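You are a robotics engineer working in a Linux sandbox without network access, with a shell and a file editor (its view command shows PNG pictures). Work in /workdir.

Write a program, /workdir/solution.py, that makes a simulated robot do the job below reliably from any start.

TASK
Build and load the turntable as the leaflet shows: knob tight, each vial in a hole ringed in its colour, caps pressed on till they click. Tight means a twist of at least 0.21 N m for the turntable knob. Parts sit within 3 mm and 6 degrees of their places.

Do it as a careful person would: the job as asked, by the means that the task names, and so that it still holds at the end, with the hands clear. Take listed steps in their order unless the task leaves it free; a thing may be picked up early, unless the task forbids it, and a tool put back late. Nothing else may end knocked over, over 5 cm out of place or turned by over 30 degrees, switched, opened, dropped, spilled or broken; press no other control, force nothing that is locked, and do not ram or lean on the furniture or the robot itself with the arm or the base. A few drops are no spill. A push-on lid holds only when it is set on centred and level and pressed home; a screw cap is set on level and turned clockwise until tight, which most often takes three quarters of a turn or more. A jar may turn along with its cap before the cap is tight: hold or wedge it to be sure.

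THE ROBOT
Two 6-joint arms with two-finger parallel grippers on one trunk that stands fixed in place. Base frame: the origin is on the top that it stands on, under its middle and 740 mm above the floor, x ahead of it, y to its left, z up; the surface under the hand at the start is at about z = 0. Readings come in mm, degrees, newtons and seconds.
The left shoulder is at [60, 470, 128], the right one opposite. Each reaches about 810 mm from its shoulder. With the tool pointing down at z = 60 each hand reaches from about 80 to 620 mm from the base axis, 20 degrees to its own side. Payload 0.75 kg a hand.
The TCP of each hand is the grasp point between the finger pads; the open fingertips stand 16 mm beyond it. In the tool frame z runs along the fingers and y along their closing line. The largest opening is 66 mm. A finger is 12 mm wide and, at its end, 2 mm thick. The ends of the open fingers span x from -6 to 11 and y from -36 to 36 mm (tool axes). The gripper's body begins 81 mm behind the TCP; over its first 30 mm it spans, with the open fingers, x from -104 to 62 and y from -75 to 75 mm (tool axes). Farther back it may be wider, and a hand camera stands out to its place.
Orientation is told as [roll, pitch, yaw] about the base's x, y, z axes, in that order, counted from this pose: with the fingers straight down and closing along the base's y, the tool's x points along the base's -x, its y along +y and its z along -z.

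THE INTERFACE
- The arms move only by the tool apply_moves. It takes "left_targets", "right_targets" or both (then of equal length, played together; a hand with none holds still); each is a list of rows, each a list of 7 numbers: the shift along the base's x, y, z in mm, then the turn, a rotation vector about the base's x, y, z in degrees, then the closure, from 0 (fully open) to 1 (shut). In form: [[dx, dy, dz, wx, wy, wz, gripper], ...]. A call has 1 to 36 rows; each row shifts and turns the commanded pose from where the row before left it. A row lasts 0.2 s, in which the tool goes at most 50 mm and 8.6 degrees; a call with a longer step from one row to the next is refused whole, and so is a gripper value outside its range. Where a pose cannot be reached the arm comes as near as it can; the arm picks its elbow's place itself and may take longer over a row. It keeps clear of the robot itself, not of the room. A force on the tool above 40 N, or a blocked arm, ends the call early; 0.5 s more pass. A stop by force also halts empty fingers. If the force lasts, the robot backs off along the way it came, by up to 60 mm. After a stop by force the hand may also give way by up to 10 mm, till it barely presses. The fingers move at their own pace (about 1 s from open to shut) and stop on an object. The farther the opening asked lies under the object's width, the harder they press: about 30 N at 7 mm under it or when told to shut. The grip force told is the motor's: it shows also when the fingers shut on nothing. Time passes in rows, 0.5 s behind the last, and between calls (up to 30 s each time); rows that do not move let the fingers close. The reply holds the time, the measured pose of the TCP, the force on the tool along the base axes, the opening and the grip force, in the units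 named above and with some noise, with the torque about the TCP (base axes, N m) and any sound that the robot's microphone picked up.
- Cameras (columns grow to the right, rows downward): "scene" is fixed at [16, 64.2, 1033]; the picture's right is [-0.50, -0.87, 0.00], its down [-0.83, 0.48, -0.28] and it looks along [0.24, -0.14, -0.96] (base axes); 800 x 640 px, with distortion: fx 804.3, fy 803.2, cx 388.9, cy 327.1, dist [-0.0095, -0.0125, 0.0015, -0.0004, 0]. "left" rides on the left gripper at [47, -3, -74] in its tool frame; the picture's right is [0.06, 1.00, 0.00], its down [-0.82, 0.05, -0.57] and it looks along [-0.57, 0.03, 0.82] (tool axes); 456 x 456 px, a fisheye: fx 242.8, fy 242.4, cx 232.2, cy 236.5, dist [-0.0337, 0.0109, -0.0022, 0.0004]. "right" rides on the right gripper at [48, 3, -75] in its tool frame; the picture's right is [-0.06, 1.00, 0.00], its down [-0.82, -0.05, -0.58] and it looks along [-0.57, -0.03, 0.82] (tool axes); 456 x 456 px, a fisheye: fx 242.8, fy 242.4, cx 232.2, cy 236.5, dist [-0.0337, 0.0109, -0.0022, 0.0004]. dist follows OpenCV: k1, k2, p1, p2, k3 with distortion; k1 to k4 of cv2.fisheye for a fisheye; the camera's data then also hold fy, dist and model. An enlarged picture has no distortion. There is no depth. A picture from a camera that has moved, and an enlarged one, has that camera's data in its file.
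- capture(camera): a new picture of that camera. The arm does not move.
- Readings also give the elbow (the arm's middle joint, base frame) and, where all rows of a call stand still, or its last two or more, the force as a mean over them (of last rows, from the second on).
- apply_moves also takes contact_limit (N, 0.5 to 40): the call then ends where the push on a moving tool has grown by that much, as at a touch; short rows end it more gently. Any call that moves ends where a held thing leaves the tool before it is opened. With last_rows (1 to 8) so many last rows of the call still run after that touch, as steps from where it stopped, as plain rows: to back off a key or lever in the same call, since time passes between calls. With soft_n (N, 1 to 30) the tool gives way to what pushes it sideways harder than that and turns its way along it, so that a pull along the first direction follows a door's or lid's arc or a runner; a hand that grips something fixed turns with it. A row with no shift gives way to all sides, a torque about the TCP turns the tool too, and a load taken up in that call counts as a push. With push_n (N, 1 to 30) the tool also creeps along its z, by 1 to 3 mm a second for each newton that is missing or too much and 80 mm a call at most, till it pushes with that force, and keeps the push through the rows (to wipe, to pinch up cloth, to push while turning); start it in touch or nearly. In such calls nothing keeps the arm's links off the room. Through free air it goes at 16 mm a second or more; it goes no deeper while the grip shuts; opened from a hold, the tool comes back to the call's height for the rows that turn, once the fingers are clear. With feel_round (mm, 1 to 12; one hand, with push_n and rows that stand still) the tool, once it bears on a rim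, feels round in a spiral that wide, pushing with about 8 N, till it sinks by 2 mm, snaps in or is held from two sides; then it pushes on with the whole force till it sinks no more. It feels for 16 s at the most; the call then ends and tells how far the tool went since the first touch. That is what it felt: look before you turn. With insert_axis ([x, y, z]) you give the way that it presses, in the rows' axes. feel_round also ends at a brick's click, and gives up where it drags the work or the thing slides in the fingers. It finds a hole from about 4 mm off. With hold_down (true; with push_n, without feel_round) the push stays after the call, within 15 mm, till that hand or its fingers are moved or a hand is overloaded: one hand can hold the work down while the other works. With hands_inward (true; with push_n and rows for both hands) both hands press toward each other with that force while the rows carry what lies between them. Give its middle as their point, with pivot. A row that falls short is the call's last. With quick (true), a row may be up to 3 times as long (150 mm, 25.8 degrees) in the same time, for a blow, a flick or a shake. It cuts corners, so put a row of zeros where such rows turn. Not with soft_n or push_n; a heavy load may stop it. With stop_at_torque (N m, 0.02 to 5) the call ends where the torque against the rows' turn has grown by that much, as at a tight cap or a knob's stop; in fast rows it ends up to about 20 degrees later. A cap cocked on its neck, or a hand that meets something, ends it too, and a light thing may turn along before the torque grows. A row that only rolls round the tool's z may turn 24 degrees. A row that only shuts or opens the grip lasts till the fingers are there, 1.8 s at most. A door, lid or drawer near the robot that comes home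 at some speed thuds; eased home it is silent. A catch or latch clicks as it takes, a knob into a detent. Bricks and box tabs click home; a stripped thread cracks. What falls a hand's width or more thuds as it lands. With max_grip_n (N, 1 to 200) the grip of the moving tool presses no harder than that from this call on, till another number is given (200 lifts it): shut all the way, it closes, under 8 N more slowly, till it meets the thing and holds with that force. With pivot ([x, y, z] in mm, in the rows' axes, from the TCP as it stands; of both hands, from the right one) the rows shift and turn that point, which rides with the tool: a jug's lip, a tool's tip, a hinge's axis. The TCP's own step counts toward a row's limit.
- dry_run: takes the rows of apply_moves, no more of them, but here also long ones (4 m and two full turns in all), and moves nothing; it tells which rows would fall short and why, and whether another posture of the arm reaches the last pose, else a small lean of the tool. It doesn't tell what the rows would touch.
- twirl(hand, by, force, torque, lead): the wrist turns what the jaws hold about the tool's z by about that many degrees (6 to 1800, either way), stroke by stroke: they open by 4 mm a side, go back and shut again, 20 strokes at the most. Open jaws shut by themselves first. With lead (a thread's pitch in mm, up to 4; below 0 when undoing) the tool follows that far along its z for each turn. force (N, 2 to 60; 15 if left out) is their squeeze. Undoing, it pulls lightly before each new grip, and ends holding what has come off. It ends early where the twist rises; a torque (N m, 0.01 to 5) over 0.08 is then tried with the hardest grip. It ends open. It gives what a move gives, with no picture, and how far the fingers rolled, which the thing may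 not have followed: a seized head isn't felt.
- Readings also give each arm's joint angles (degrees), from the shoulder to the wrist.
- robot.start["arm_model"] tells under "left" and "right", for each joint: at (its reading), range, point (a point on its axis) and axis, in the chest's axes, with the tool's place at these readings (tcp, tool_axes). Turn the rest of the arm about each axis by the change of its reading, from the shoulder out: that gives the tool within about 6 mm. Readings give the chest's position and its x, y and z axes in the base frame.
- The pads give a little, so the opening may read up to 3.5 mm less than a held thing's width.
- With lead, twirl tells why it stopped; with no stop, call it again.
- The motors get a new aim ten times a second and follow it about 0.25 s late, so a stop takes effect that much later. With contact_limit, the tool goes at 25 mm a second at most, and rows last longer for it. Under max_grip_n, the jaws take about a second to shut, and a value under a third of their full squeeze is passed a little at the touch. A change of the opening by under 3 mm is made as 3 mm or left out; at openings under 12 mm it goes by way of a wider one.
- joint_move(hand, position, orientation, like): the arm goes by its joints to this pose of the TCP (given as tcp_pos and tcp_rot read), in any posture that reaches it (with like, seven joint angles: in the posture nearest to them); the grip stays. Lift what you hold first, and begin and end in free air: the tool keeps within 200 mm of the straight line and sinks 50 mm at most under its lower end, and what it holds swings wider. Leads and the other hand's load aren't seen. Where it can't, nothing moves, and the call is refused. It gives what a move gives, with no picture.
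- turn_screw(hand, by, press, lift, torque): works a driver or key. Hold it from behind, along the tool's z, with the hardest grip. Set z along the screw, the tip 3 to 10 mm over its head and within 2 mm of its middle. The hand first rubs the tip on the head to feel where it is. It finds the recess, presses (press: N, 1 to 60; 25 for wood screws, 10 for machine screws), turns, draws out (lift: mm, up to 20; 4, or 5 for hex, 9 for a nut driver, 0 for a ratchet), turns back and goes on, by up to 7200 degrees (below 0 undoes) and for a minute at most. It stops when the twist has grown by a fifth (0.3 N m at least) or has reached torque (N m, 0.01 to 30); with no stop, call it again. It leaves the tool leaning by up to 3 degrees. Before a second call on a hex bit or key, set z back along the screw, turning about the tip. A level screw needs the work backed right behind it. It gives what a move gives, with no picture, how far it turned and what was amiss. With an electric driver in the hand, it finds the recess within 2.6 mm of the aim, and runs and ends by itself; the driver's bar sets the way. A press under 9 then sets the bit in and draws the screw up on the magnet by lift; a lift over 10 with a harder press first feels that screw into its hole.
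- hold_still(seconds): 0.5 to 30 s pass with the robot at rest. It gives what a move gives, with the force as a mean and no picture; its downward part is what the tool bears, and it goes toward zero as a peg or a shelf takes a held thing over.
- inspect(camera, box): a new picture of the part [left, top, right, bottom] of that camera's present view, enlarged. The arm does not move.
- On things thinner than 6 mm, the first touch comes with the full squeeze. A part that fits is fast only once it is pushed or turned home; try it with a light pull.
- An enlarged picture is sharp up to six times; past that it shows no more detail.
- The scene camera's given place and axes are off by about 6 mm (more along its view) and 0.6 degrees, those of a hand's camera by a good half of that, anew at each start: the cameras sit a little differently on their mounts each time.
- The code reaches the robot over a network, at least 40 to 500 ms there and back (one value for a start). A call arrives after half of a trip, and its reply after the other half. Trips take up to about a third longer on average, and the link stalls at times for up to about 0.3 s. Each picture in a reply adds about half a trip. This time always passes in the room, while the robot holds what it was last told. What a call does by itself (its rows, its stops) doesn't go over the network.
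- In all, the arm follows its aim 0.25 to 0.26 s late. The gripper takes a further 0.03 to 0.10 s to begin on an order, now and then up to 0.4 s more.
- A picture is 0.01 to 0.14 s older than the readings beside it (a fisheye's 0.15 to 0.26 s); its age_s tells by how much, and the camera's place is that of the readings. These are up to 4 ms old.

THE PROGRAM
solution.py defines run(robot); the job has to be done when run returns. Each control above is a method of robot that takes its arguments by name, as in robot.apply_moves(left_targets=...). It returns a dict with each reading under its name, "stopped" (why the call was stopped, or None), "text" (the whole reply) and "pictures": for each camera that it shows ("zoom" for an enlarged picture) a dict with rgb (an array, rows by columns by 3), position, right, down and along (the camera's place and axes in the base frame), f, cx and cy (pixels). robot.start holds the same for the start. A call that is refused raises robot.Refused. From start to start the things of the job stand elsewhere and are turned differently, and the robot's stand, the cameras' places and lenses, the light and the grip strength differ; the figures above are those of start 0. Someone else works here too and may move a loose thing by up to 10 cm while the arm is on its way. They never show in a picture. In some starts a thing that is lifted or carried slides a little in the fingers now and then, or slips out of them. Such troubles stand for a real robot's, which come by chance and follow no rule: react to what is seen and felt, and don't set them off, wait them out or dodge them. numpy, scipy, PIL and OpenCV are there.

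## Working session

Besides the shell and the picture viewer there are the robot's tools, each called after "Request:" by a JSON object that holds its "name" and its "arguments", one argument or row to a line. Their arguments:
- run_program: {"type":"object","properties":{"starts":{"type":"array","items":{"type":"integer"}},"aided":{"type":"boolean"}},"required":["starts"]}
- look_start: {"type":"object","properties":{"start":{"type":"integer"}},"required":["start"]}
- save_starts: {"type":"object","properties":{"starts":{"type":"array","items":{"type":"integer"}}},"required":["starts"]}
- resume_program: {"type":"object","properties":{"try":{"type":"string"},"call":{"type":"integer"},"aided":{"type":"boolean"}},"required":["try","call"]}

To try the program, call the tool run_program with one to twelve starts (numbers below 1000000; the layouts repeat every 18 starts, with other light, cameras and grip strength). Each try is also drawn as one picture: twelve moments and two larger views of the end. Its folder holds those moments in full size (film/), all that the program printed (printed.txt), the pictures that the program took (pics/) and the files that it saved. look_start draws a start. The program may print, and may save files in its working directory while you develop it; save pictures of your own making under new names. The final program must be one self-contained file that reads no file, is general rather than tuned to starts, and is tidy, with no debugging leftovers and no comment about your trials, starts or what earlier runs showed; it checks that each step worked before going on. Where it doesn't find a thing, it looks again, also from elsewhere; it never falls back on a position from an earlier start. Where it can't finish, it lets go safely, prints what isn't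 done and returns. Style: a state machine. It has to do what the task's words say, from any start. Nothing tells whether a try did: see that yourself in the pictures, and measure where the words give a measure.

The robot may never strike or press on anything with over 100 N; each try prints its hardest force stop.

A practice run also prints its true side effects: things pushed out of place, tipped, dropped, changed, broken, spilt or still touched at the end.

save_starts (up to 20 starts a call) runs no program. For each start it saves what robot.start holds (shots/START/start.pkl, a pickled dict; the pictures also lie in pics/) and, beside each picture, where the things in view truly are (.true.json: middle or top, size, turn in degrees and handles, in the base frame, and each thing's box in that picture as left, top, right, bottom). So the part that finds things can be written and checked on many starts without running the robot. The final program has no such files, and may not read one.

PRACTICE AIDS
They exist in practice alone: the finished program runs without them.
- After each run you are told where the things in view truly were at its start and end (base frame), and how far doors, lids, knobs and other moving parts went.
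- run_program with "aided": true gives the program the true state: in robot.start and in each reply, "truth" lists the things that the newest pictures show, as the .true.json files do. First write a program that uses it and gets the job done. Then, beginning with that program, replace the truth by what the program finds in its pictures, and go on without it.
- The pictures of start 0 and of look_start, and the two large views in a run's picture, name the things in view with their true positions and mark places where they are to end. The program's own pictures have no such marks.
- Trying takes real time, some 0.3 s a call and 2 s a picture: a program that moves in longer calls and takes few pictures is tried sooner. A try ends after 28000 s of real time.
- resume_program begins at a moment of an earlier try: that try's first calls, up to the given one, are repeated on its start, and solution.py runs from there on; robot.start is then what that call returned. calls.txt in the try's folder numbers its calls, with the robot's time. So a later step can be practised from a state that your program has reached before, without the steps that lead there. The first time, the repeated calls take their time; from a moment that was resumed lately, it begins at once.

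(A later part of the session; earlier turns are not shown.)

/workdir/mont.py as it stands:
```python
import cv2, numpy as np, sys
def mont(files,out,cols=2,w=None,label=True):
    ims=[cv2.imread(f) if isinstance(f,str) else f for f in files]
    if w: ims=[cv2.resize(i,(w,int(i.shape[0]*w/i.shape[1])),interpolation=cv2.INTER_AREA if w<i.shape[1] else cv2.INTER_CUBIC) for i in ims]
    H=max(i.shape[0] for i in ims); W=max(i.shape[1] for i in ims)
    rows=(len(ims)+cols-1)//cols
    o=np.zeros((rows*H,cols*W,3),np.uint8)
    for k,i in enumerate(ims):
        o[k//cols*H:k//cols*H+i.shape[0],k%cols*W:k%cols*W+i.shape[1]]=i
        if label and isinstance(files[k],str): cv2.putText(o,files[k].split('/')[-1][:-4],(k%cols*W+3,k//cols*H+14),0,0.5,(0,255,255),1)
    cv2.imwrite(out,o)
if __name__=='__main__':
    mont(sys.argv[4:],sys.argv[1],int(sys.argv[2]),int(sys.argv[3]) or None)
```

View /workdir/v/a.png

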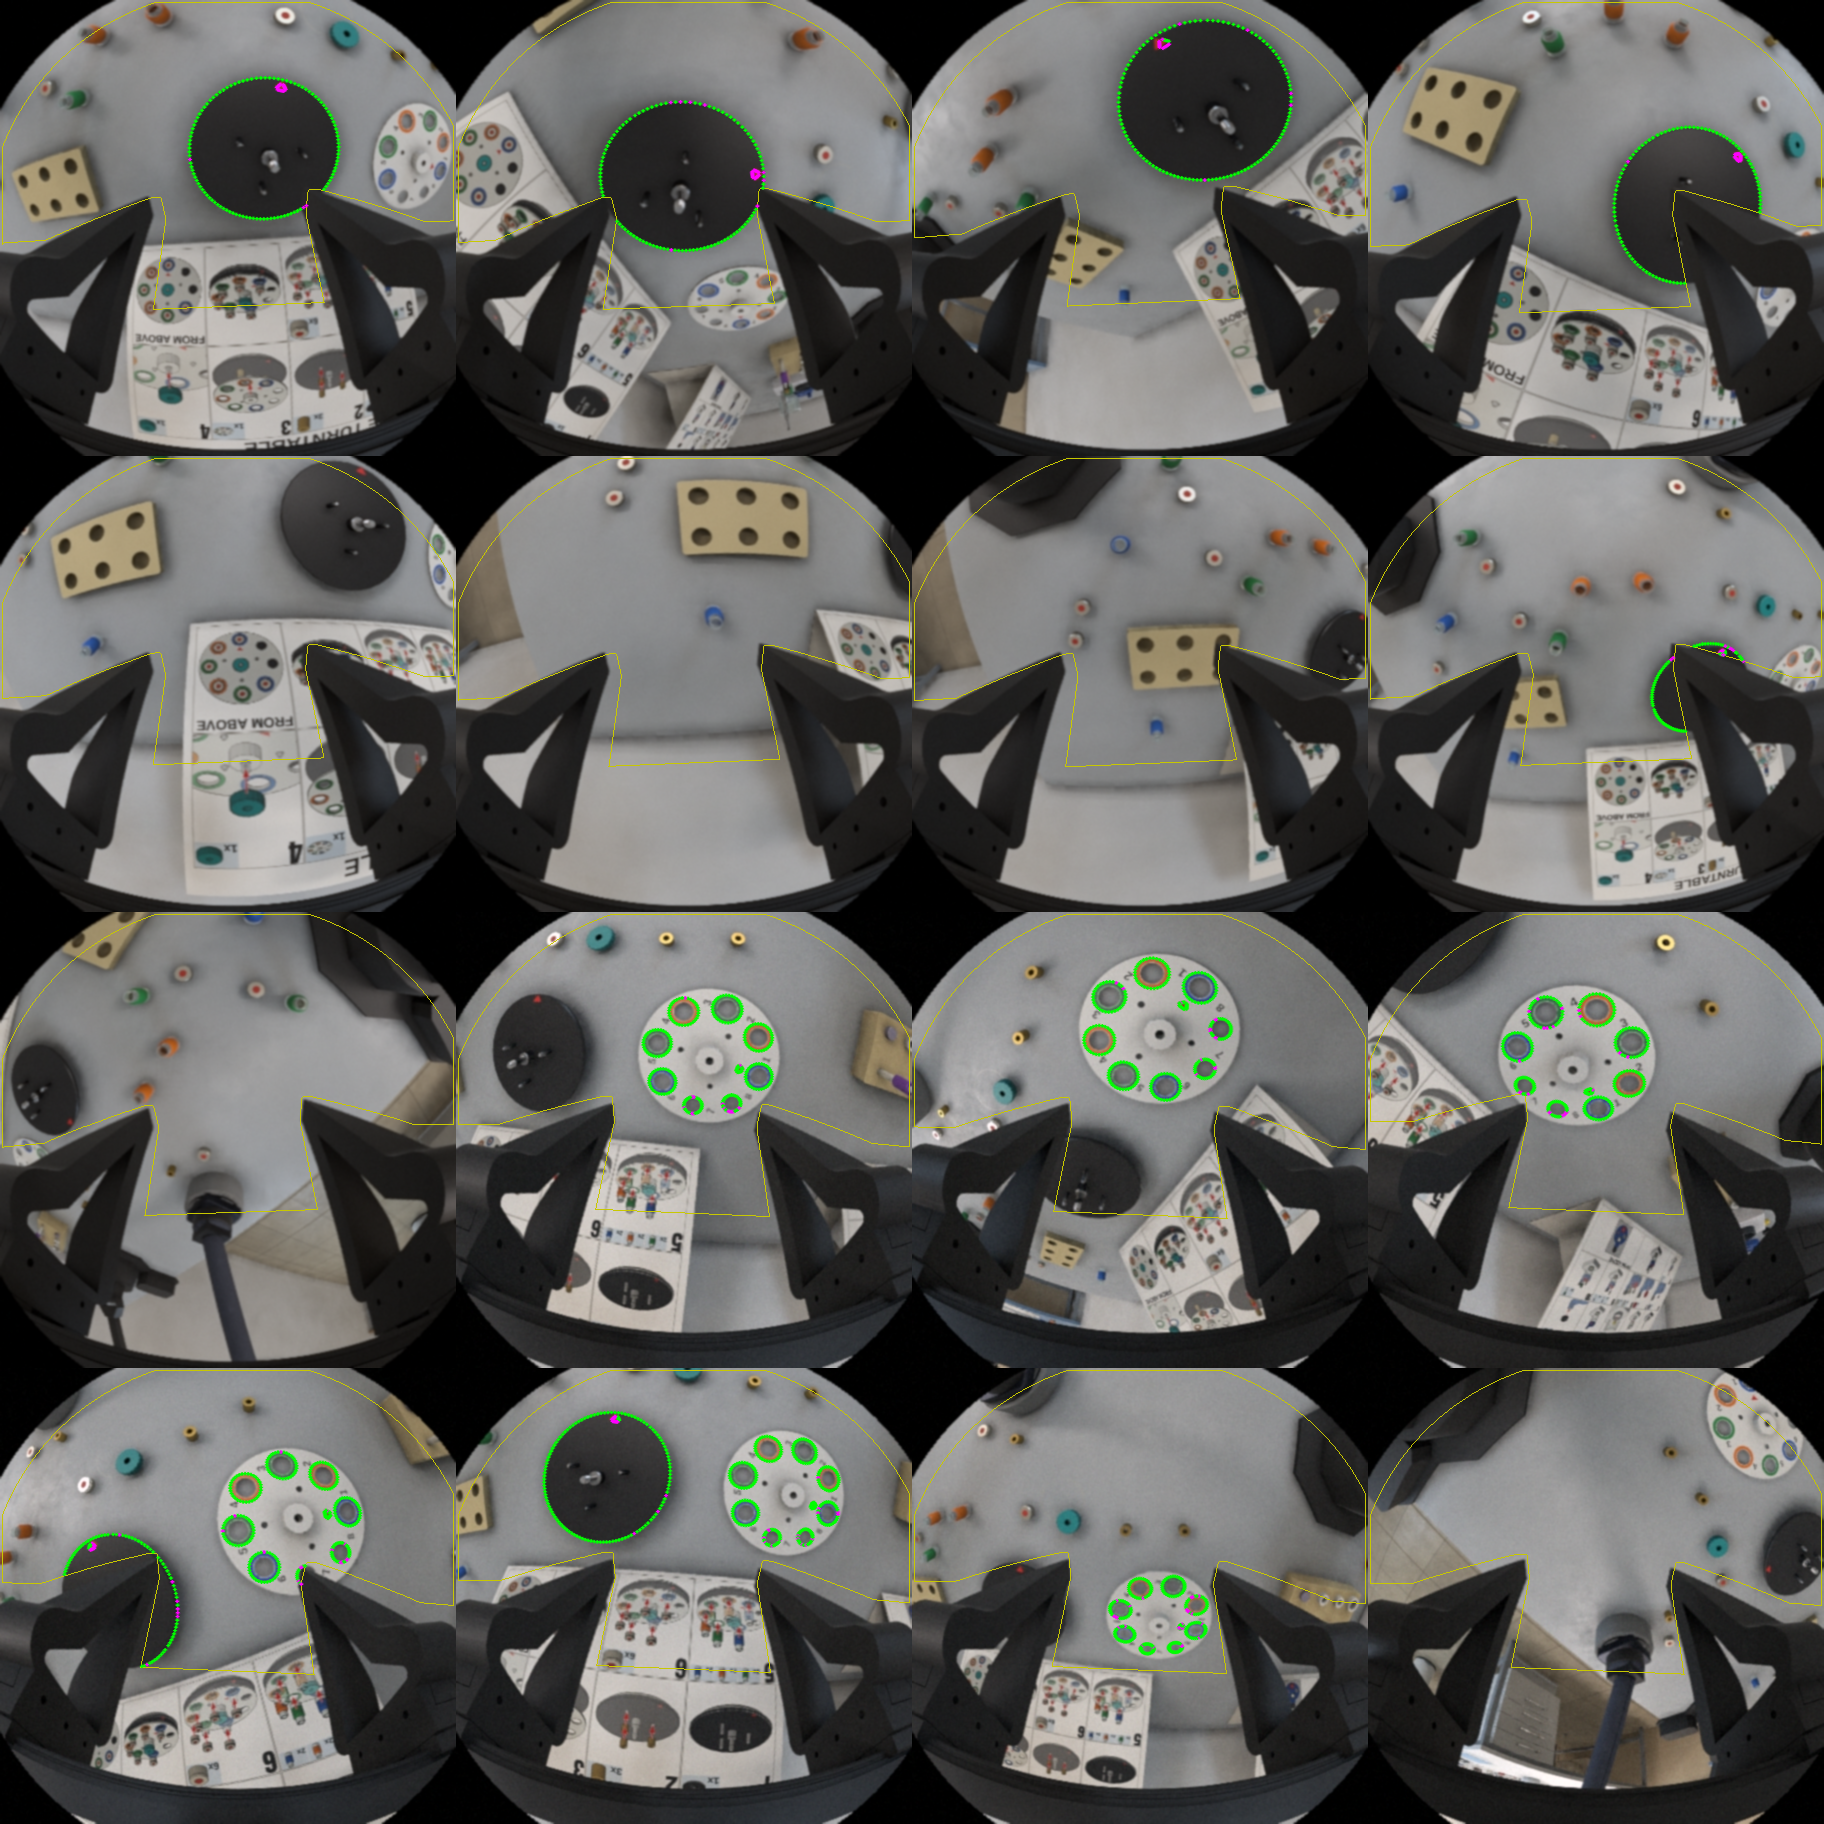

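```bash
cd /workdir && ls -la . src dev runs && cat src/a_head.py
```

```text
.:
total 52
drwxr-xr-x  9 agent agent 4096 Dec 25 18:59 .
drwxr-xr-x 22 root  root  4096 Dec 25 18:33 ..
drwxr-xr-x  2 agent agent 4096 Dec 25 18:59 dev
-rw-r--r--  1 agent agent  793 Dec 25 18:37 mont.py
drwxr-xr-x  2 agent agent 4096 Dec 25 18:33 pics
drwxr-xr-x 14 agent agent 4096 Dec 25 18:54 runs
drwxr-xr-x 20 agent agent 4096 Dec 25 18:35 shots
-rw-r--r--  1 agent agent 5854 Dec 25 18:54 solution.py
drwxr-xr-x  2 agent agent 4096 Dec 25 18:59 src
drwxr-xr-x  3 agent agent 4096 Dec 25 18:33 start0
drwxr-xr-x  2 agent agent 4096 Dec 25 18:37 v

dev:
total 112
drwxr-xr-x 2 agent agent  4096 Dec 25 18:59 .
drwxr-xr-x 9 agent agent  4096 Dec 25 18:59 ..
-rw-r--r-- 1 agent agent 12345 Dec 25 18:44 cal14.pkl
-rw-r--r-- 1 agent agent  4354 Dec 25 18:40 core0.py
-rw-r--r-- 1 agent agent   603 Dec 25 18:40 e1.py
-rw-r--r-- 1 agent agent  1643 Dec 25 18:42 e2.py
-rw-r--r-- 1 agent agent  1166 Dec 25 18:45 e3.py
-rw-r--r-- 1 agent agent  1032 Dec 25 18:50 e4.py
-rw-r--r-- 1 agent agent  1500 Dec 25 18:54 e5.py
-rw-r--r-- 1 agent agent  1193 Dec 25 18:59 lib.py
-rw-r--r-- 1 agent agent  1225 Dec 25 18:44 m1.py
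-rw-r--r-- 1 agent agent  1392 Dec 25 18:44 m2.py
-rw-r--r-- 1 agent agent  1139 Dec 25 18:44 m3.py
-rw-r--r-- 1 agent agent  1904 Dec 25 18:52 m4.py
-rw-r--r-- 1 agent agent 28022 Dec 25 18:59 obs008.pkl
-rw-r--r-- 1 agent agent   248 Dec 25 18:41 sh.py
-rw-r--r-- 1 agent agent  1446 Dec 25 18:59 t1.py
-rw-r--r-- 1 agent agent  3300 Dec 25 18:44 vis0.py

runs:
total 56
drwxr-xr-x 14 agent agent 4096 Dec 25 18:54 .
drwxr-xr-x  9 agent agent 4096 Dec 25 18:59 ..
drwxr-xr-x  4 agent agent 4096 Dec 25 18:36 002_start9
drwxr-xr-x  4 agent agent 4096 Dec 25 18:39 003_start9
drwxr-xr-x  4 agent agent 4096 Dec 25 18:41 004_start10
drwxr-xr-x  4 agent agent 4096 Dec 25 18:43 005_start14
drwxr-xr-x  4 agent agent 4096 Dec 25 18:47 006_start10
drwxr-xr-x  4 agent agent 4096 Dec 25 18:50 007_start10
drwxr-xr-x  4 agent agent 4096 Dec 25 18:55 008_start0
drwxr-xr-x  4 agent agent 4096 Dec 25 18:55 008_start10
drwxr-xr-x  4 agent agent 4096 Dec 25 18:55 008_start13
drwxr-xr-x  4 agent agent 4096 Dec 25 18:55 008_start17
drwxr-xr-x  4 agent agent 4096 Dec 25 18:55 008_start2
drwxr-xr-x  4 agent agent 4096 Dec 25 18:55 008_start6

src:
total 32
drwxr-xr-x 2 agent agent  4096 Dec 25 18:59 .
drwxr-xr-x 9 agent agent  4096 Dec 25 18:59 ..
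-rw-r--r-- 1 agent agent  3700 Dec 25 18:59 a_head.py
-rw-r--r-- 1 agent agent 17587 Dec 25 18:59 b_vision.py
"""Build and load the turntable as the leaflet shows.

Order of work: three spacers on the pins, the hole plate (arrow over arrow), the
knob, six vials in the rings of their colour, six caps.  Lengths are in mm and
angles in radians, in the base frame, unless a name says otherwise.
"""
import itertools
from dataclasses import dataclass, field

import cv2
import numpy as np
from scipy.optimize import least_squares
from scipy.spatial.transform import Rotation

DEG = np.pi / 180
EYE = np.eye(3)
UP = EYE[2]
DOWN = np.diag([-1.0, 1.0, -1.0])       # tool axes with the fingers straight down

# The parts, each in its own frame: origin under its middle, x toward its red arrow.
DISC_R = 82.0
BASE_TOP, PIN_TOP, SPINDLE_TOP = 25.0, 48.5, 69.0
PIN_CIRCLE, PIN_ANGLES = 34.0, (70 * DEG, 180 * DEG, 290 * DEG)
PLATE_SEAT, PLATE_THICK, HUB_TOP = 41.0, 4.0, 18.0
HOLE_CIRCLE, HOLE_R, RING_R = 62.0, 11.05, 16.1
VIALS = ('blue', 'green', 'orange')
RADIUS = dict(spacer=7.0, knob=15.5, cap=10.0, plate=15.5, **dict.fromkeys(VIALS, 10.25))
HEIGHT = dict(spacer=16.0, knob=16.0, cap=12.7, plate=HUB_TOP, **dict.fromkeys(VIALS, 45.0))

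# A colour is told by a weighted sum of red, green and blue; hues are in degrees.
TINT = dict(blue=(-.7, -.3, 1), green=(-.6, 1, -.4), orange=(1, 0, -1), spacer=(.6, .4, -1),
            knob=(-1, .5, .5), red=(1, -.5, -.5), light=(.33, .34, .33), dark=(-.33, -.34, -.33))
HUES = dict(red=(-20, 13), orange=(13, 34), spacer=(34, 62), green=(100, 160), knob=(160, 197),
            blue=(197, 240))

TIP = 16.0                              # the fingertips stand this far beyond the TCP
FULL_GAP = 66.0


# ---------------------------------------------------------------- geometry

def rot(vector):
    return cv2.Rodrigues(np.asarray(vector, float))[0]


def rot_vector(matrix):
    return Rotation.from_matrix(matrix).as_rotvec()


def rot_z(angle):
    return rot(UP * angle)


def nearest_rotation(matrix):
    u, _, vt = np.linalg.svd(matrix)
    return u @ vt


def wrap(angle):
    return (angle + np.pi) % (2 * np.pi) - np.pi


def norm(vector):
    return np.linalg.norm(vector, axis=-1)


def polar(radius, angle, z=0.0):
    return np.stack(np.broadcast_arrays(radius * np.cos(angle), radius * np.sin(angle), z), -1)


def around(count):
    return np.arange(count) * 2 * np.pi / count


def flat(vector, z=0.0):
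    return np.array([vector[0], vector[1], z], float)


def swing(source, target):
    """The smallest rotation that turns one unit vector onto another."""
    axis = np.cross(source, target)
    return rot(axis / (norm(axis) + 1e-12) * np.arctan2(norm(axis), source @ target))


class Pose:
    """A place p and axes R.  `a @ b` chains poses, `a(points)` maps points."""

    def __init__(self, p=(0, 0, 0), R=EYE):
        self.p, self.R = np.array(p, float), np.array(R, float)

    def __matmul__(self, other):
        return Pose(self(other.p), self.R @ other.R)

    def __call__(self, points):
        return np.asarray(points, float) @ self.R.T + self.p

    @property
    def inv(self):
        return Pose(-self.p @ self.R, self.R.T)

    @property
    def yaw(self):
        return np.arctan2(self.R[1, 0] - self.R[0, 1], self.R[0, 0] + self.R[1, 1])

    @property
    def tilt(self):
        return np.arccos(np.clip(self.R[2, 2], -1, 1))

    def shifted(self, shift):
        return Pose(self.p + shift, self.R)

    def raised(self, height):
        return self.shifted(UP * height)

    def levelled(self, z):
        return Pose(flat(self.p, z), rot_z(self.yaw))


def pin_place(index):
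    return polar(PIN_CIRCLE, PIN_ANGLES[index], BASE_TOP)


def hole_place(index):
    return polar(HOLE_CIRCLE, index * np.pi / 4, PLATE_THICK)
```

```bash
cd /workdir && cat src/b_vision.py && cat dev/lib.py && cat dev/t1.py
```

```text
# ---------------------------------------------------------------- pictures

# Corners of one finger in the tool frame, y counted outward from its pad.
FINGER = np.array([[7, 0, 16], [7, 2, 16], [-3, 0, 16], [-3, 2, 16], [22, 0, -36], [22, 19, -36],
                   [29, 0, -45], [29, 22, -45], [-25, 0, -55], [-25, 22, -55],
                   [29, 0, -66], [29, 24, -66]], float)


class View:
    """A picture, white-balanced, with the pose of its camera."""

    def __init__(self, picture, camera=None):
        self.told = Pose(picture['position'], nearest_rotation(
            np.array([picture['right'], picture['down'], picture['along']], float).T))
        self.camera = camera or self.told
        self.focal = np.array([picture['f'], picture.get('fy', picture['f'])], float)
        self.middle = np.array([picture['cx'], picture['cy']], float)
        self.model, self.dist = picture.get('model'), picture.get('dist')
        image = cv2.GaussianBlur(np.asarray(picture['rgb'], np.float32), (0, 0), .7)
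        self.size = np.array(image.shape[1::-1])
        self.clear = np.ones(image.shape[:2], np.uint8)
        self.clear[[0, 1, -2, -1]] = self.clear[:, [0, 1, -2, -1]] = 0
        if self.model == 'fisheye':
            pixels = np.dstack(np.meshgrid(*map(np.arange, self.size)))
            self.clear[norm((pixels - self.middle) / self.focal) > 1.02] = 0
        sample = image[::3, ::3].reshape(-1, 3)
        sample = sample[sample.mean(1) > .5 * np.percentile(sample.mean(1), 90)] + 1
        gain = np.ones(3, np.float32)
        for spread in (.45, .25, .15):
            colour = sample * gain
            grey = sample[np.ptp(colour, axis=1) < spread * colour.max(1)]
            if len(grey) > 200:
                gain = 1 / np.median(grey / grey.mean(1, keepdims=True), axis=0)
        self.image = image * gain

    def pixel(self, points):
        x = self.camera.inv(points)
        if self.model == 'fisheye':
            radius = norm(x[..., :2]) + 1e-9
            angle = np.arctan2(radius, x[..., 2])
            plane = x[..., :2] * (angle * np.polyval([*self.dist[::-1], 1], angle ** 2) / radius)[..., None]
        else:
            plane = x[..., :2] / np.maximum(x[..., 2:], 1e-3)
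            if self.model == 'radial':
                square = (plane ** 2).sum(-1, keepdims=True).clip(0, 1)
                plane = plane * (1 + square * (self.dist[0] + square * self.dist[1]))
        return np.clip(plane * self.focal + self.middle, -9000, 9000)

    def ray(self, pixel):
        plane = (np.asarray(pixel, float) - self.middle) / self.focal
        if self.model == 'fisheye':
            angle = radius = norm(plane) + 1e-9
            for _ in range(5):
                angle = radius / np.polyval([*self.dist[::-1], 1], angle ** 2)
            plane = plane * (np.tan(angle) / radius)[..., None]
        x = np.concatenate([plane, np.ones_like(plane[..., :1])], -1)
        return x / norm(x)[..., None] @ self.camera.R.T

    def ground(self, pixel, z):
        """Where the sight line through a pixel meets the level z."""
        ray = self.ray(pixel)
        return self.camera.p + ray * ((z - self.camera.p[2]) / np.minimum(ray[..., 2], -1e-3))[..., None]

    def scale(self, point):
        """Pixels per mm at a point."""
        step = np.cross(point - self.camera.p, self.camera.R[:, 1])
        return norm(self.pixel(point + step / norm(step)) - self.pixel(point))

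    def sample(self, pixels, image=None):
        image = self.image if image is None else image
        grid = np.asarray(pixels, np.float32)
        values = cv2.remap(image, grid.reshape(-1, grid.shape[-2], 2), None, cv2.INTER_LINEAR)
        return values.reshape(grid.shape[:-1] + image.shape[2:])

    def shows(self, points):
        return self.sample(self.pixel(np.atleast_2d(points)), self.clear) > 0

    def silhouette(self, points):
        """Mask of the convex body that the points span."""
        points = np.asarray(points, float)
        if self.model == 'fisheye' and len(points) < 20:
            share = np.linspace(0, 1, 6)[:, None, None, None]
            points = (points[:, None] * share + points[None] * (1 - share)).reshape(-1, 3)
        points = points[self.camera.inv(points)[:, 2] > 3]
        mask = np.zeros_like(self.clear)
        if len(points) > 2:
            cv2.fillConvexPoly(mask, cv2.convexHull(np.int32(self.pixel(points) * 8)), 1, shift=3)
        return mask

    def hide(self, points, margin=2):
        kernel = np.ones((2 * margin + 1,) * 2, np.uint8)
        self.clear[cv2.dilate(self.silhouette(points), kernel) > 0] = 0

    def hide_fingers(self, tool, gap):
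        for side in (-1, 1):
            corners = tool((FINGER + [0, gap / 2, 0]) * [1, side, 1])
            self.hide(corners[[0, 1, 2, 3, 4, 5, 8, 9]])
            self.hide(corners[4:])
        self.hide(tool([[x, y, z] for x in (-100, 20) for y in (-75, 75) for z in (-66, -80)]))

    def chart(self, middle, half, step, z):
        """The picture laid out on the level z (rows along x): colours, mask, points."""
        span = np.arange(-half, half + step / 2, step)
        points = flat(middle, z) + np.stack(np.broadcast_arrays(span[:, None], span[None], 0.0), -1)
        pixels = self.pixel(points)
        return self.sample(pixels), self.sample(pixels, self.clear) > 0, points


def hue_and_saturation(colours):
    colours = np.asarray(colours, np.float32)
    hue = cv2.cvtColor(colours.reshape(-1, 1, 3), cv2.COLOR_RGB2HSV)[:, 0, 0].reshape(colours.shape[:-1])
    return (hue + 60) % 360 - 60, np.ptp(colours, axis=-1) / (colours.max(-1) + 25)


def has_colour(colours, name, least=.22):
    hue, saturation = hue_and_saturation(colours)
    return (hue >= HUES[name][0]) & (hue < HUES[name][1]) & (saturation > least)


# ---------------------------------------------------------------- shapes
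# A shape maps the camera's place (in the part's frame) to rows of edge samples:
# point, tangent, direction in which the tint falls off, tint.

def edges(points, tangents, outward, tint):
    return np.hstack(np.broadcast_arrays(points, tangents, outward, np.array(TINT[tint], float)))


def circle(radius, z, tint, angles, middle=(0, 0, 0)):
    return edges(polar(radius, angles, z) + flat(middle), polar(1, angles + np.pi / 2), polar(1, angles), tint)


def facing(eye, width, count):
    """Angles of an arc that faces the eye."""
    return np.arctan2(eye[1], eye[0]) + np.linspace(-width, width, count)


def flanks(radius, low, high, tint, eye, count=10):
    """The two straight edges of a cylinder's outline."""
    if norm(eye[:2]) < 1.3 * radius:
        return np.zeros((0, 12))
    angles = np.repeat(facing(eye, np.arccos(radius / norm(eye[:2])), 2), count)
    heights = np.tile(np.linspace(low, high, count), 2)
    return edges(polar(radius, angles, heights), UP, polar(1, angles), tint)


def outline(profile, tint, eye, count):
    """The curved edges of the outline of a convex turned body; profile: (radius, z)."""
    radius, z = np.array(profile, float).T
    angles = around(count)
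    toward = polar(1, angles) @ eye
    sight = np.arctan2(radius - toward[:, None], np.abs(eye[2] - z))
    corner = sight.argmax(1)
    return circle(radius[corner], z[corner], tint, angles)


def arrow(start, end, half_width):
    corners = np.array([[start[0], -half_width, start[1]], [end, 0, start[1]], [start[0], half_width, start[1]]])
    rows = []
    for a, b in zip(corners, np.roll(corners, -1, 0)):
        along = (b - a) / norm(b - a)
        rows.append(edges(a + np.linspace(.25, .75, 6)[:, None] * (b - a), along, np.cross(along, UP), 'red'))
    return np.vstack(rows)


def base_shape(eye):
    rim = outline([(80.2, BASE_TOP), (81.75, BASE_TOP - 1.6), (81.75, BASE_TOP - 6.4)], 'dark', eye, 120)
    return np.vstack([rim, arrow((70.0, BASE_TOP), 78.5, 6.0)])


def plate_shape(colours):
    rows = [arrow((34.0, PLATE_THICK), 42.0, 6.0)]
    for index, colour in enumerate(colours):
        radius = RING_R if colour else HOLE_R
        rows.append(circle(radius, PLATE_THICK, colour or 'dark', around(32), hole_place(index)))
    rows = np.vstack(rows)
    return lambda eye: rows


def spacer_shape(eye):
    return np.vstack([outline([(7, 16), (7, 0)], 'spacer', eye, 48), flanks(7, 2, 14, 'spacer', eye, 8),
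                      circle(3.5, 16, 'dark', around(24))])


def knob_shape(eye):
    return np.vstack([outline([(15, 16), (15.5, 15.2), (15.5, 5)], 'knob', eye, 72),
                      circle(4.3, 16, 'dark', around(32))])


def cap_shape(eye):
    return np.vstack([circle(4.4, HEIGHT['cap'], 'red', around(40))])


def vial_shape(colour):
    def shape(eye):
        band = outline([(7.6, 35.3), (10.25, 32), (10.25, 12)], colour, eye, 48)
        mouth = circle(7.5, 35.3, colour, facing(eye, 1.2, 16)) * np.repeat([1, 1, -1, 1], 3)
        return np.vstack([band[band[:, 2] < 33], flanks(10.25, 14, 30, colour, eye), mouth])
    return shape


SHAPES = dict(spacer=spacer_shape, knob=knob_shape, cap=cap_shape, **{c: vial_shape(c) for c in VIALS})


def body(kind, pose, low=0.0, high=None, radius=None):
    """Points on the two rims of a part, or of a slice of it."""
    heights = np.array([[low], [HEIGHT[kind] if high is None else high]])
    return pose(polar(radius or RADIUS[kind], around(16), heights).reshape(-1, 3))


# ---------------------------------------------------------------- fitting

@dataclass
class Fit:
    pose: Pose
    share: float        # of the edge samples in view, the share that found its edge
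    count: int          # edge samples in view


def find_edges(view, rows, pose, reach):
    """For each edge sample: the pixel of the best edge near it, its normal, seen?, found?"""
    points = pose(rows[:, :3])
    pixels = view.pixel(points)
    along = view.pixel(points + .05 * rows[:, 3:6] @ pose.R.T) - pixels
    outward = view.pixel(points + .05 * rows[:, 6:9] @ pose.R.T) - pixels
    along /= norm(along)[:, None] + 1e-12
    normals = along[:, ::-1] * [1, -1]
    normals *= np.where((normals * outward).sum(1) < 0, -1, 1)[:, None]
    steps = np.arange(-np.ceil(reach) - 1.5, np.ceil(reach) + 1.6, .5)
    line = pixels[:, None] + steps[:, None] * normals[:, None]
    colours = sum(view.sample(line + k * along[:, None]) for k in (-1, 0, 1)) / 3
    clear = view.sample(line, view.clear) > 0
    tint = (colours * rows[:, None, 9:]).sum(2)
    fall = (tint[:, :-4] - tint[:, 4:]) * (clear[:, :-4] & clear[:, 4:])
    steps = steps[2:-2]
    best = (fall * np.exp(-.4 * (steps / reach) ** 2))[:, 1:-1].argmax(1) + 1
    index = np.arange(len(rows))
    before, peak, after = (fall[index, best + k] for k in (-1, 0, 1))
    offset = steps[best] + .5 * np.clip(.5 * (before - after) / np.minimum(before - 2 * peak + after, -1e-6), -1, 1)
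    seen = clear[:, clear.shape[1] // 2]
    brightness = colours[index, best + 2].max(1)
    found = seen & (peak > .045 * brightness + 2.5) & (peak >= .98 * np.maximum(before, after))
    return pixels + offset[:, None] * normals, normals, seen, found


def fit_shape(view, shape, guess, spread, reach, axes=EYE):
    """Fit a shape to the edges in a view.

    spread: how far the pose may lie from the guess (3 shifts, 3 turns in degrees, along
    `axes`).  reach: how far (mm) from the guess the first search for edges goes.
    """
    weight = 1 / (np.array(spread, float) * [1, 1, 1, DEG, DEG, DEG]) ** 2
    scale = view.scale(guess.p)
    finest = max(1.5, .3 * scale)
    reaches = [finest] * 2
    while reaches[0] < reach * scale:
        reaches.insert(0, reaches[0] * 1.5)
    pose = guess
    for reach in reaches:
        rows = shape(pose.inv(view.camera.p))
        targets, normals, seen, found = find_edges(view, rows, pose, reach)
        if found.sum() < 6:
            return Fit(pose, 0.0, int(seen.sum()))
        for width in (.6, .4, .3):
            points = pose(rows[found, :3])
            pixels = view.pixel(points)
            miss = ((targets[found] - pixels) * normals[found]).sum(1)
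            slope = np.stack([((view.pixel(points + .01 * axis) - pixels) * normals[found]).sum(1) / .01
                              for axis in EYE], 1)
            jacobian = np.hstack([slope @ axes, np.cross(points - pose.p, slope) @ axes])
            trust = 1 / (1 + (miss / (width * reach)) ** 2) ** 2 / (.4 * reach) ** 2
            drift = np.r_[(pose.p - guess.p) @ axes, rot_vector(pose.R @ guess.R.T) @ axes]
            step = np.linalg.solve(jacobian.T * trust @ jacobian + np.diag(weight),
                                   jacobian.T @ (trust * miss) - weight * drift)
            pose = Pose(pose.p + axes @ step[:3], rot(axes @ step[3:]) @ pose.R)
    return Fit(pose, (np.abs(miss) < .55 * finest).sum() / max(seen.sum(), 1), int(seen.sum()))


# ---------------------------------------------------------------- finding the two discs

def disc_peaks(values, mask, step, inner, outer, count=3):
    """Chart cells where the mean of the values in one ring most exceeds that in another."""
    span = np.arange(-int(outer[1] / step), int(outer[1] / step) + 1) * step
    distance = np.hypot(span[:, None], span[None])
    mask = mask.astype(np.float32)
    means, shares = [], []
    for low, high in (inner, outer):
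        kernel = ((distance >= low) & (distance < high)).astype(np.float32)
        total, share = (cv2.filter2D(a, -1, kernel / kernel.sum(), borderType=cv2.BORDER_CONSTANT)
                        for a in (values.astype(np.float32) * mask, mask))
        means.append(total / (share + 1e-3))
        shares.append(share)
    score = (means[0] - means[1]) * (shares[0] > .6) * (shares[1] > .45)
    for _ in range(count):
        cell = np.unravel_index(score.argmax(), score.shape)
        if score[cell] <= 0:
            return
        yield cell
        cv2.circle(score, (int(cell[1]), int(cell[0])), int(25 / step), 0, -1)


def arrow_angle(view, pose, radius, z):
    """Direction of the red arrow on a disc, in the disc's frame; None if none shows."""
    angles = around(360)
    points = pose(polar(radius + np.array([[-1.5], [0], [1.5]]), angles, z))
    red = (has_colour(view.sample(view.pixel(points)), 'red', .3) & view.shows(points)).sum(0)
    near = sum(np.roll(red, k) for k in range(-5, 6))
    if near.max() < 6:
        return None
    peak = angles[near.argmax()]
    offsets = wrap(angles - peak)
    return peak + np.average(offsets, weights=red * (np.abs(offsets) < 12 * DEG))


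def search_base(view, middle, half, slack):
    """The base anywhere within `half` of a point; slack: the camera's doubt in degrees."""
    colours, mask, points = view.chart(middle, half + 100, 3.0, BASE_TOP)
    dark = -np.log(colours.max(2) + 20)
    for cell in disc_peaks(dark, mask, 3.0, (50, 78), (88, 104)):
        spread = [20, 20, 3 * slack, slack, slack, .01]
        fit = fit_shape(view, lambda eye: base_shape(eye)[:120], Pose(flat(points[cell])), spread, 14)
        angle = arrow_angle(view, fit.pose, 73, BASE_TOP) if fit.share > .7 and fit.count > 65 else None
        if angle is not None:
            fit = fit_shape(view, base_shape, fit.pose @ Pose(R=rot_z(angle)), [20, 20, 20, 9, 9, 5], 1.5)
            if fit.share > .7:
                return fit
    return None


def ring_colours(view, pose):
    """The colour of the ring round each of the eight holes (None for none), or None if unsure."""
    names = []
    for index in range(8):
        points = pose(hole_place(index) + polar(14, around(24)))
        colours = view.sample(view.pixel(points))[view.shows(points)]
        if len(colours) < 8:
            return None
        votes = {name: has_colour(colours, name, .16).mean() for name in VIALS}
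        best = max(votes, key=votes.get)
        names.append(best if votes[best] > .4 else None)
    return names


def search_plate(view, middle, half, slack, z=0.0, colours=None):
    """The plate anywhere within `half` of a point: (fit, ring colours) or None."""
    chart, mask, points = view.chart(middle, half + 100, 2.0, z + PLATE_THICK)
    tinted = sum(has_colour(chart, name) for name in VIALS)
    rings = np.array([hole_place(index) + polar(14, around(10)) for index in range(8)]).reshape(-1, 3)
    turns = np.array([rings @ rot_z(angle).T for angle in around(72)[:9]])
    shifts = np.array(list(itertools.product(np.arange(-9, 10, 3.0), np.arange(-9, 10, 3.0), [0])))
    vivid = cv2.GaussianBlur(np.float32(sum(has_colour(view.image, name) for name in VIALS)), (0, 0), 1)
    spread = [20, 20, 3 * slack, slack, slack, 10]
    for cell in disc_peaks(tinted, mask, 2.0, (46, 78), (84, 100)):
        places = flat(points[cell], z) + shifts
        score = view.sample(view.pixel(places[:, None, None] + turns), vivid).mean(2)
        place, turn = np.unravel_index(score.argmax(), score.shape)
        pose = Pose(places[place], rot_z(turn * 5 * DEG))
        for reach in (5, 2.5):
            names = ring_colours(view, pose)
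            if names and sum(map(bool, names)) > 3:
                pose = fit_shape(view, lambda eye: plate_shape(names)(eye)[18:], pose, spread, reach).pose
        angle = arrow_angle(view, pose, 37, PLATE_THICK)
        if angle is None:
            continue
        pose = pose @ Pose(R=rot_z(round(angle / (np.pi / 4)) * np.pi / 4))
        names = colours or ring_colours(view, pose)
        if names and sorted(filter(None, names)) == sorted(VIALS * 2):
            fit = fit_shape(view, plate_shape(names), pose, [20, 20, 20, 9, 9, 5], 2.5)
            if fit.share > .6 and fit.count > 130:
                return fit, names
    return None


import glob,pickle,sys,time
for f in sorted(glob.glob('/workdir/src/[a-y]_*.py')): exec(compile(open(f).read(),f,'exec'))
np.set_printoptions(precision=2,suppress=True,linewidth=220,sign=' ',floatmode='fixed')
def load(n=''):
    d=sorted(glob.glob('/workdir/runs/*%s*'%n))[-1] if not n.startswith('/') else n
    return pickle.load(open(d+'/log.pkl','rb'))
def overlay(view,items=(),sc=2,mask=True):
    im=np.clip(view.image[...,::-1],0,255).astype(np.uint8)
    im=cv2.resize(im,None,fx=sc,fy=sc,interpolation=cv2.INTER_CUBIC)
    if mask:
        cs,_=cv2.findContours(cv2.resize(view.clear,None,fx=sc,fy=sc,interpolation=cv2.INTER_NEAREST),cv2.RETR_LIST,cv2.CHAIN_APPROX_SIMPLE); cv2.drawContours(im,cs,-1,(0,200,200),1)
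    for shape,pose in items:
        rows=shape(pose.inv(view.camera.p)); fin=max(1.5,.3*view.scale(pose.p))
        t,n,seen,found=find_edges(view,rows,pose,fin); u=view.pixel(pose(rows[:,:3])); ok=found&(np.abs(((t-u)*n).sum(1))<.55*fin)
        for p,s,o in zip((u+.5)*sc-.5,seen,ok):
            if s: cv2.circle(im,(int(p[0]*16),int(p[1]*16)),20,(0,255,0) if o else (255,0,255),-1,cv2.LINE_AA,4)
    return im
sys.path.insert(0,'/workdir')
from mont import mont
from lib import *
out={}
for d in sorted(glob.glob('/workdir/runs/008*')):
    st,L=load(d); T={t['name']:t for t in st['truth']}; ims=[]; obs=[]
    for l in L:
        if l['tag']!='pic' or l['name']!='sweep': continue
        v=View(l['pic']); v.hide_fingers(Pose(l['p'],l['R']),66); t0=time.time()
        b=search_base(v,[300,0],250,5); p=search_plate(v,[300,150],250,5); it=[]; s=''
        if b: it.append((base_shape,b.pose)); s+=' B %s t%.1f y%.1f s%.2f n%d'%((b.pose.p-flat(T['turntable base']['centre'])).round(),b.pose.tilt/DEG,wrap(b.pose.yaw-(T['turntable base']['yaw']-90)*DEG)/DEG,b.share,b.count); obs.append((l,'base',v.told.inv@b.pose,b.count))
        if p: it.append((plate_shape(p[1]),p[0].pose)); f=p[0]; s+=' P %s t%.1f y%.1f s%.2f n%d %s'%((f.pose.p-flat(T['hole plate']['centre'])).round(),f.pose.tilt/DEG,wrap(f.pose.yaw-(T['hole plate']['yaw']-90)*DEG)/DEG,f.share,f.count,''.join((x or '-')[0] for x in p[1])); obs.append((l,'plate',v.told.inv@f.pose,f.count))
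        if len(sys.argv)>1 and d.endswith('t'+sys.argv[1]): print(l['h'][0],s.replace('.00',''),round(time.time()-t0,2))
        ims.append(overlay(v,it,1))
    print(d[-8:],''.join(o[0]['h'][0]+o[1][0].upper()+' ' for o in obs))
    if len(sys.argv)>1 and d.endswith('t'+sys.argv[1]): mont(ims,'../v/a.png',4)
    out[d]=[(l['h'],l['q'],View(l['pic']).told.p,View(l['pic']).told.R,k,r.p,r.R,n) for l,k,r,n in obs]
pickle.dump(out,open('obs008.pkl','wb'))
```

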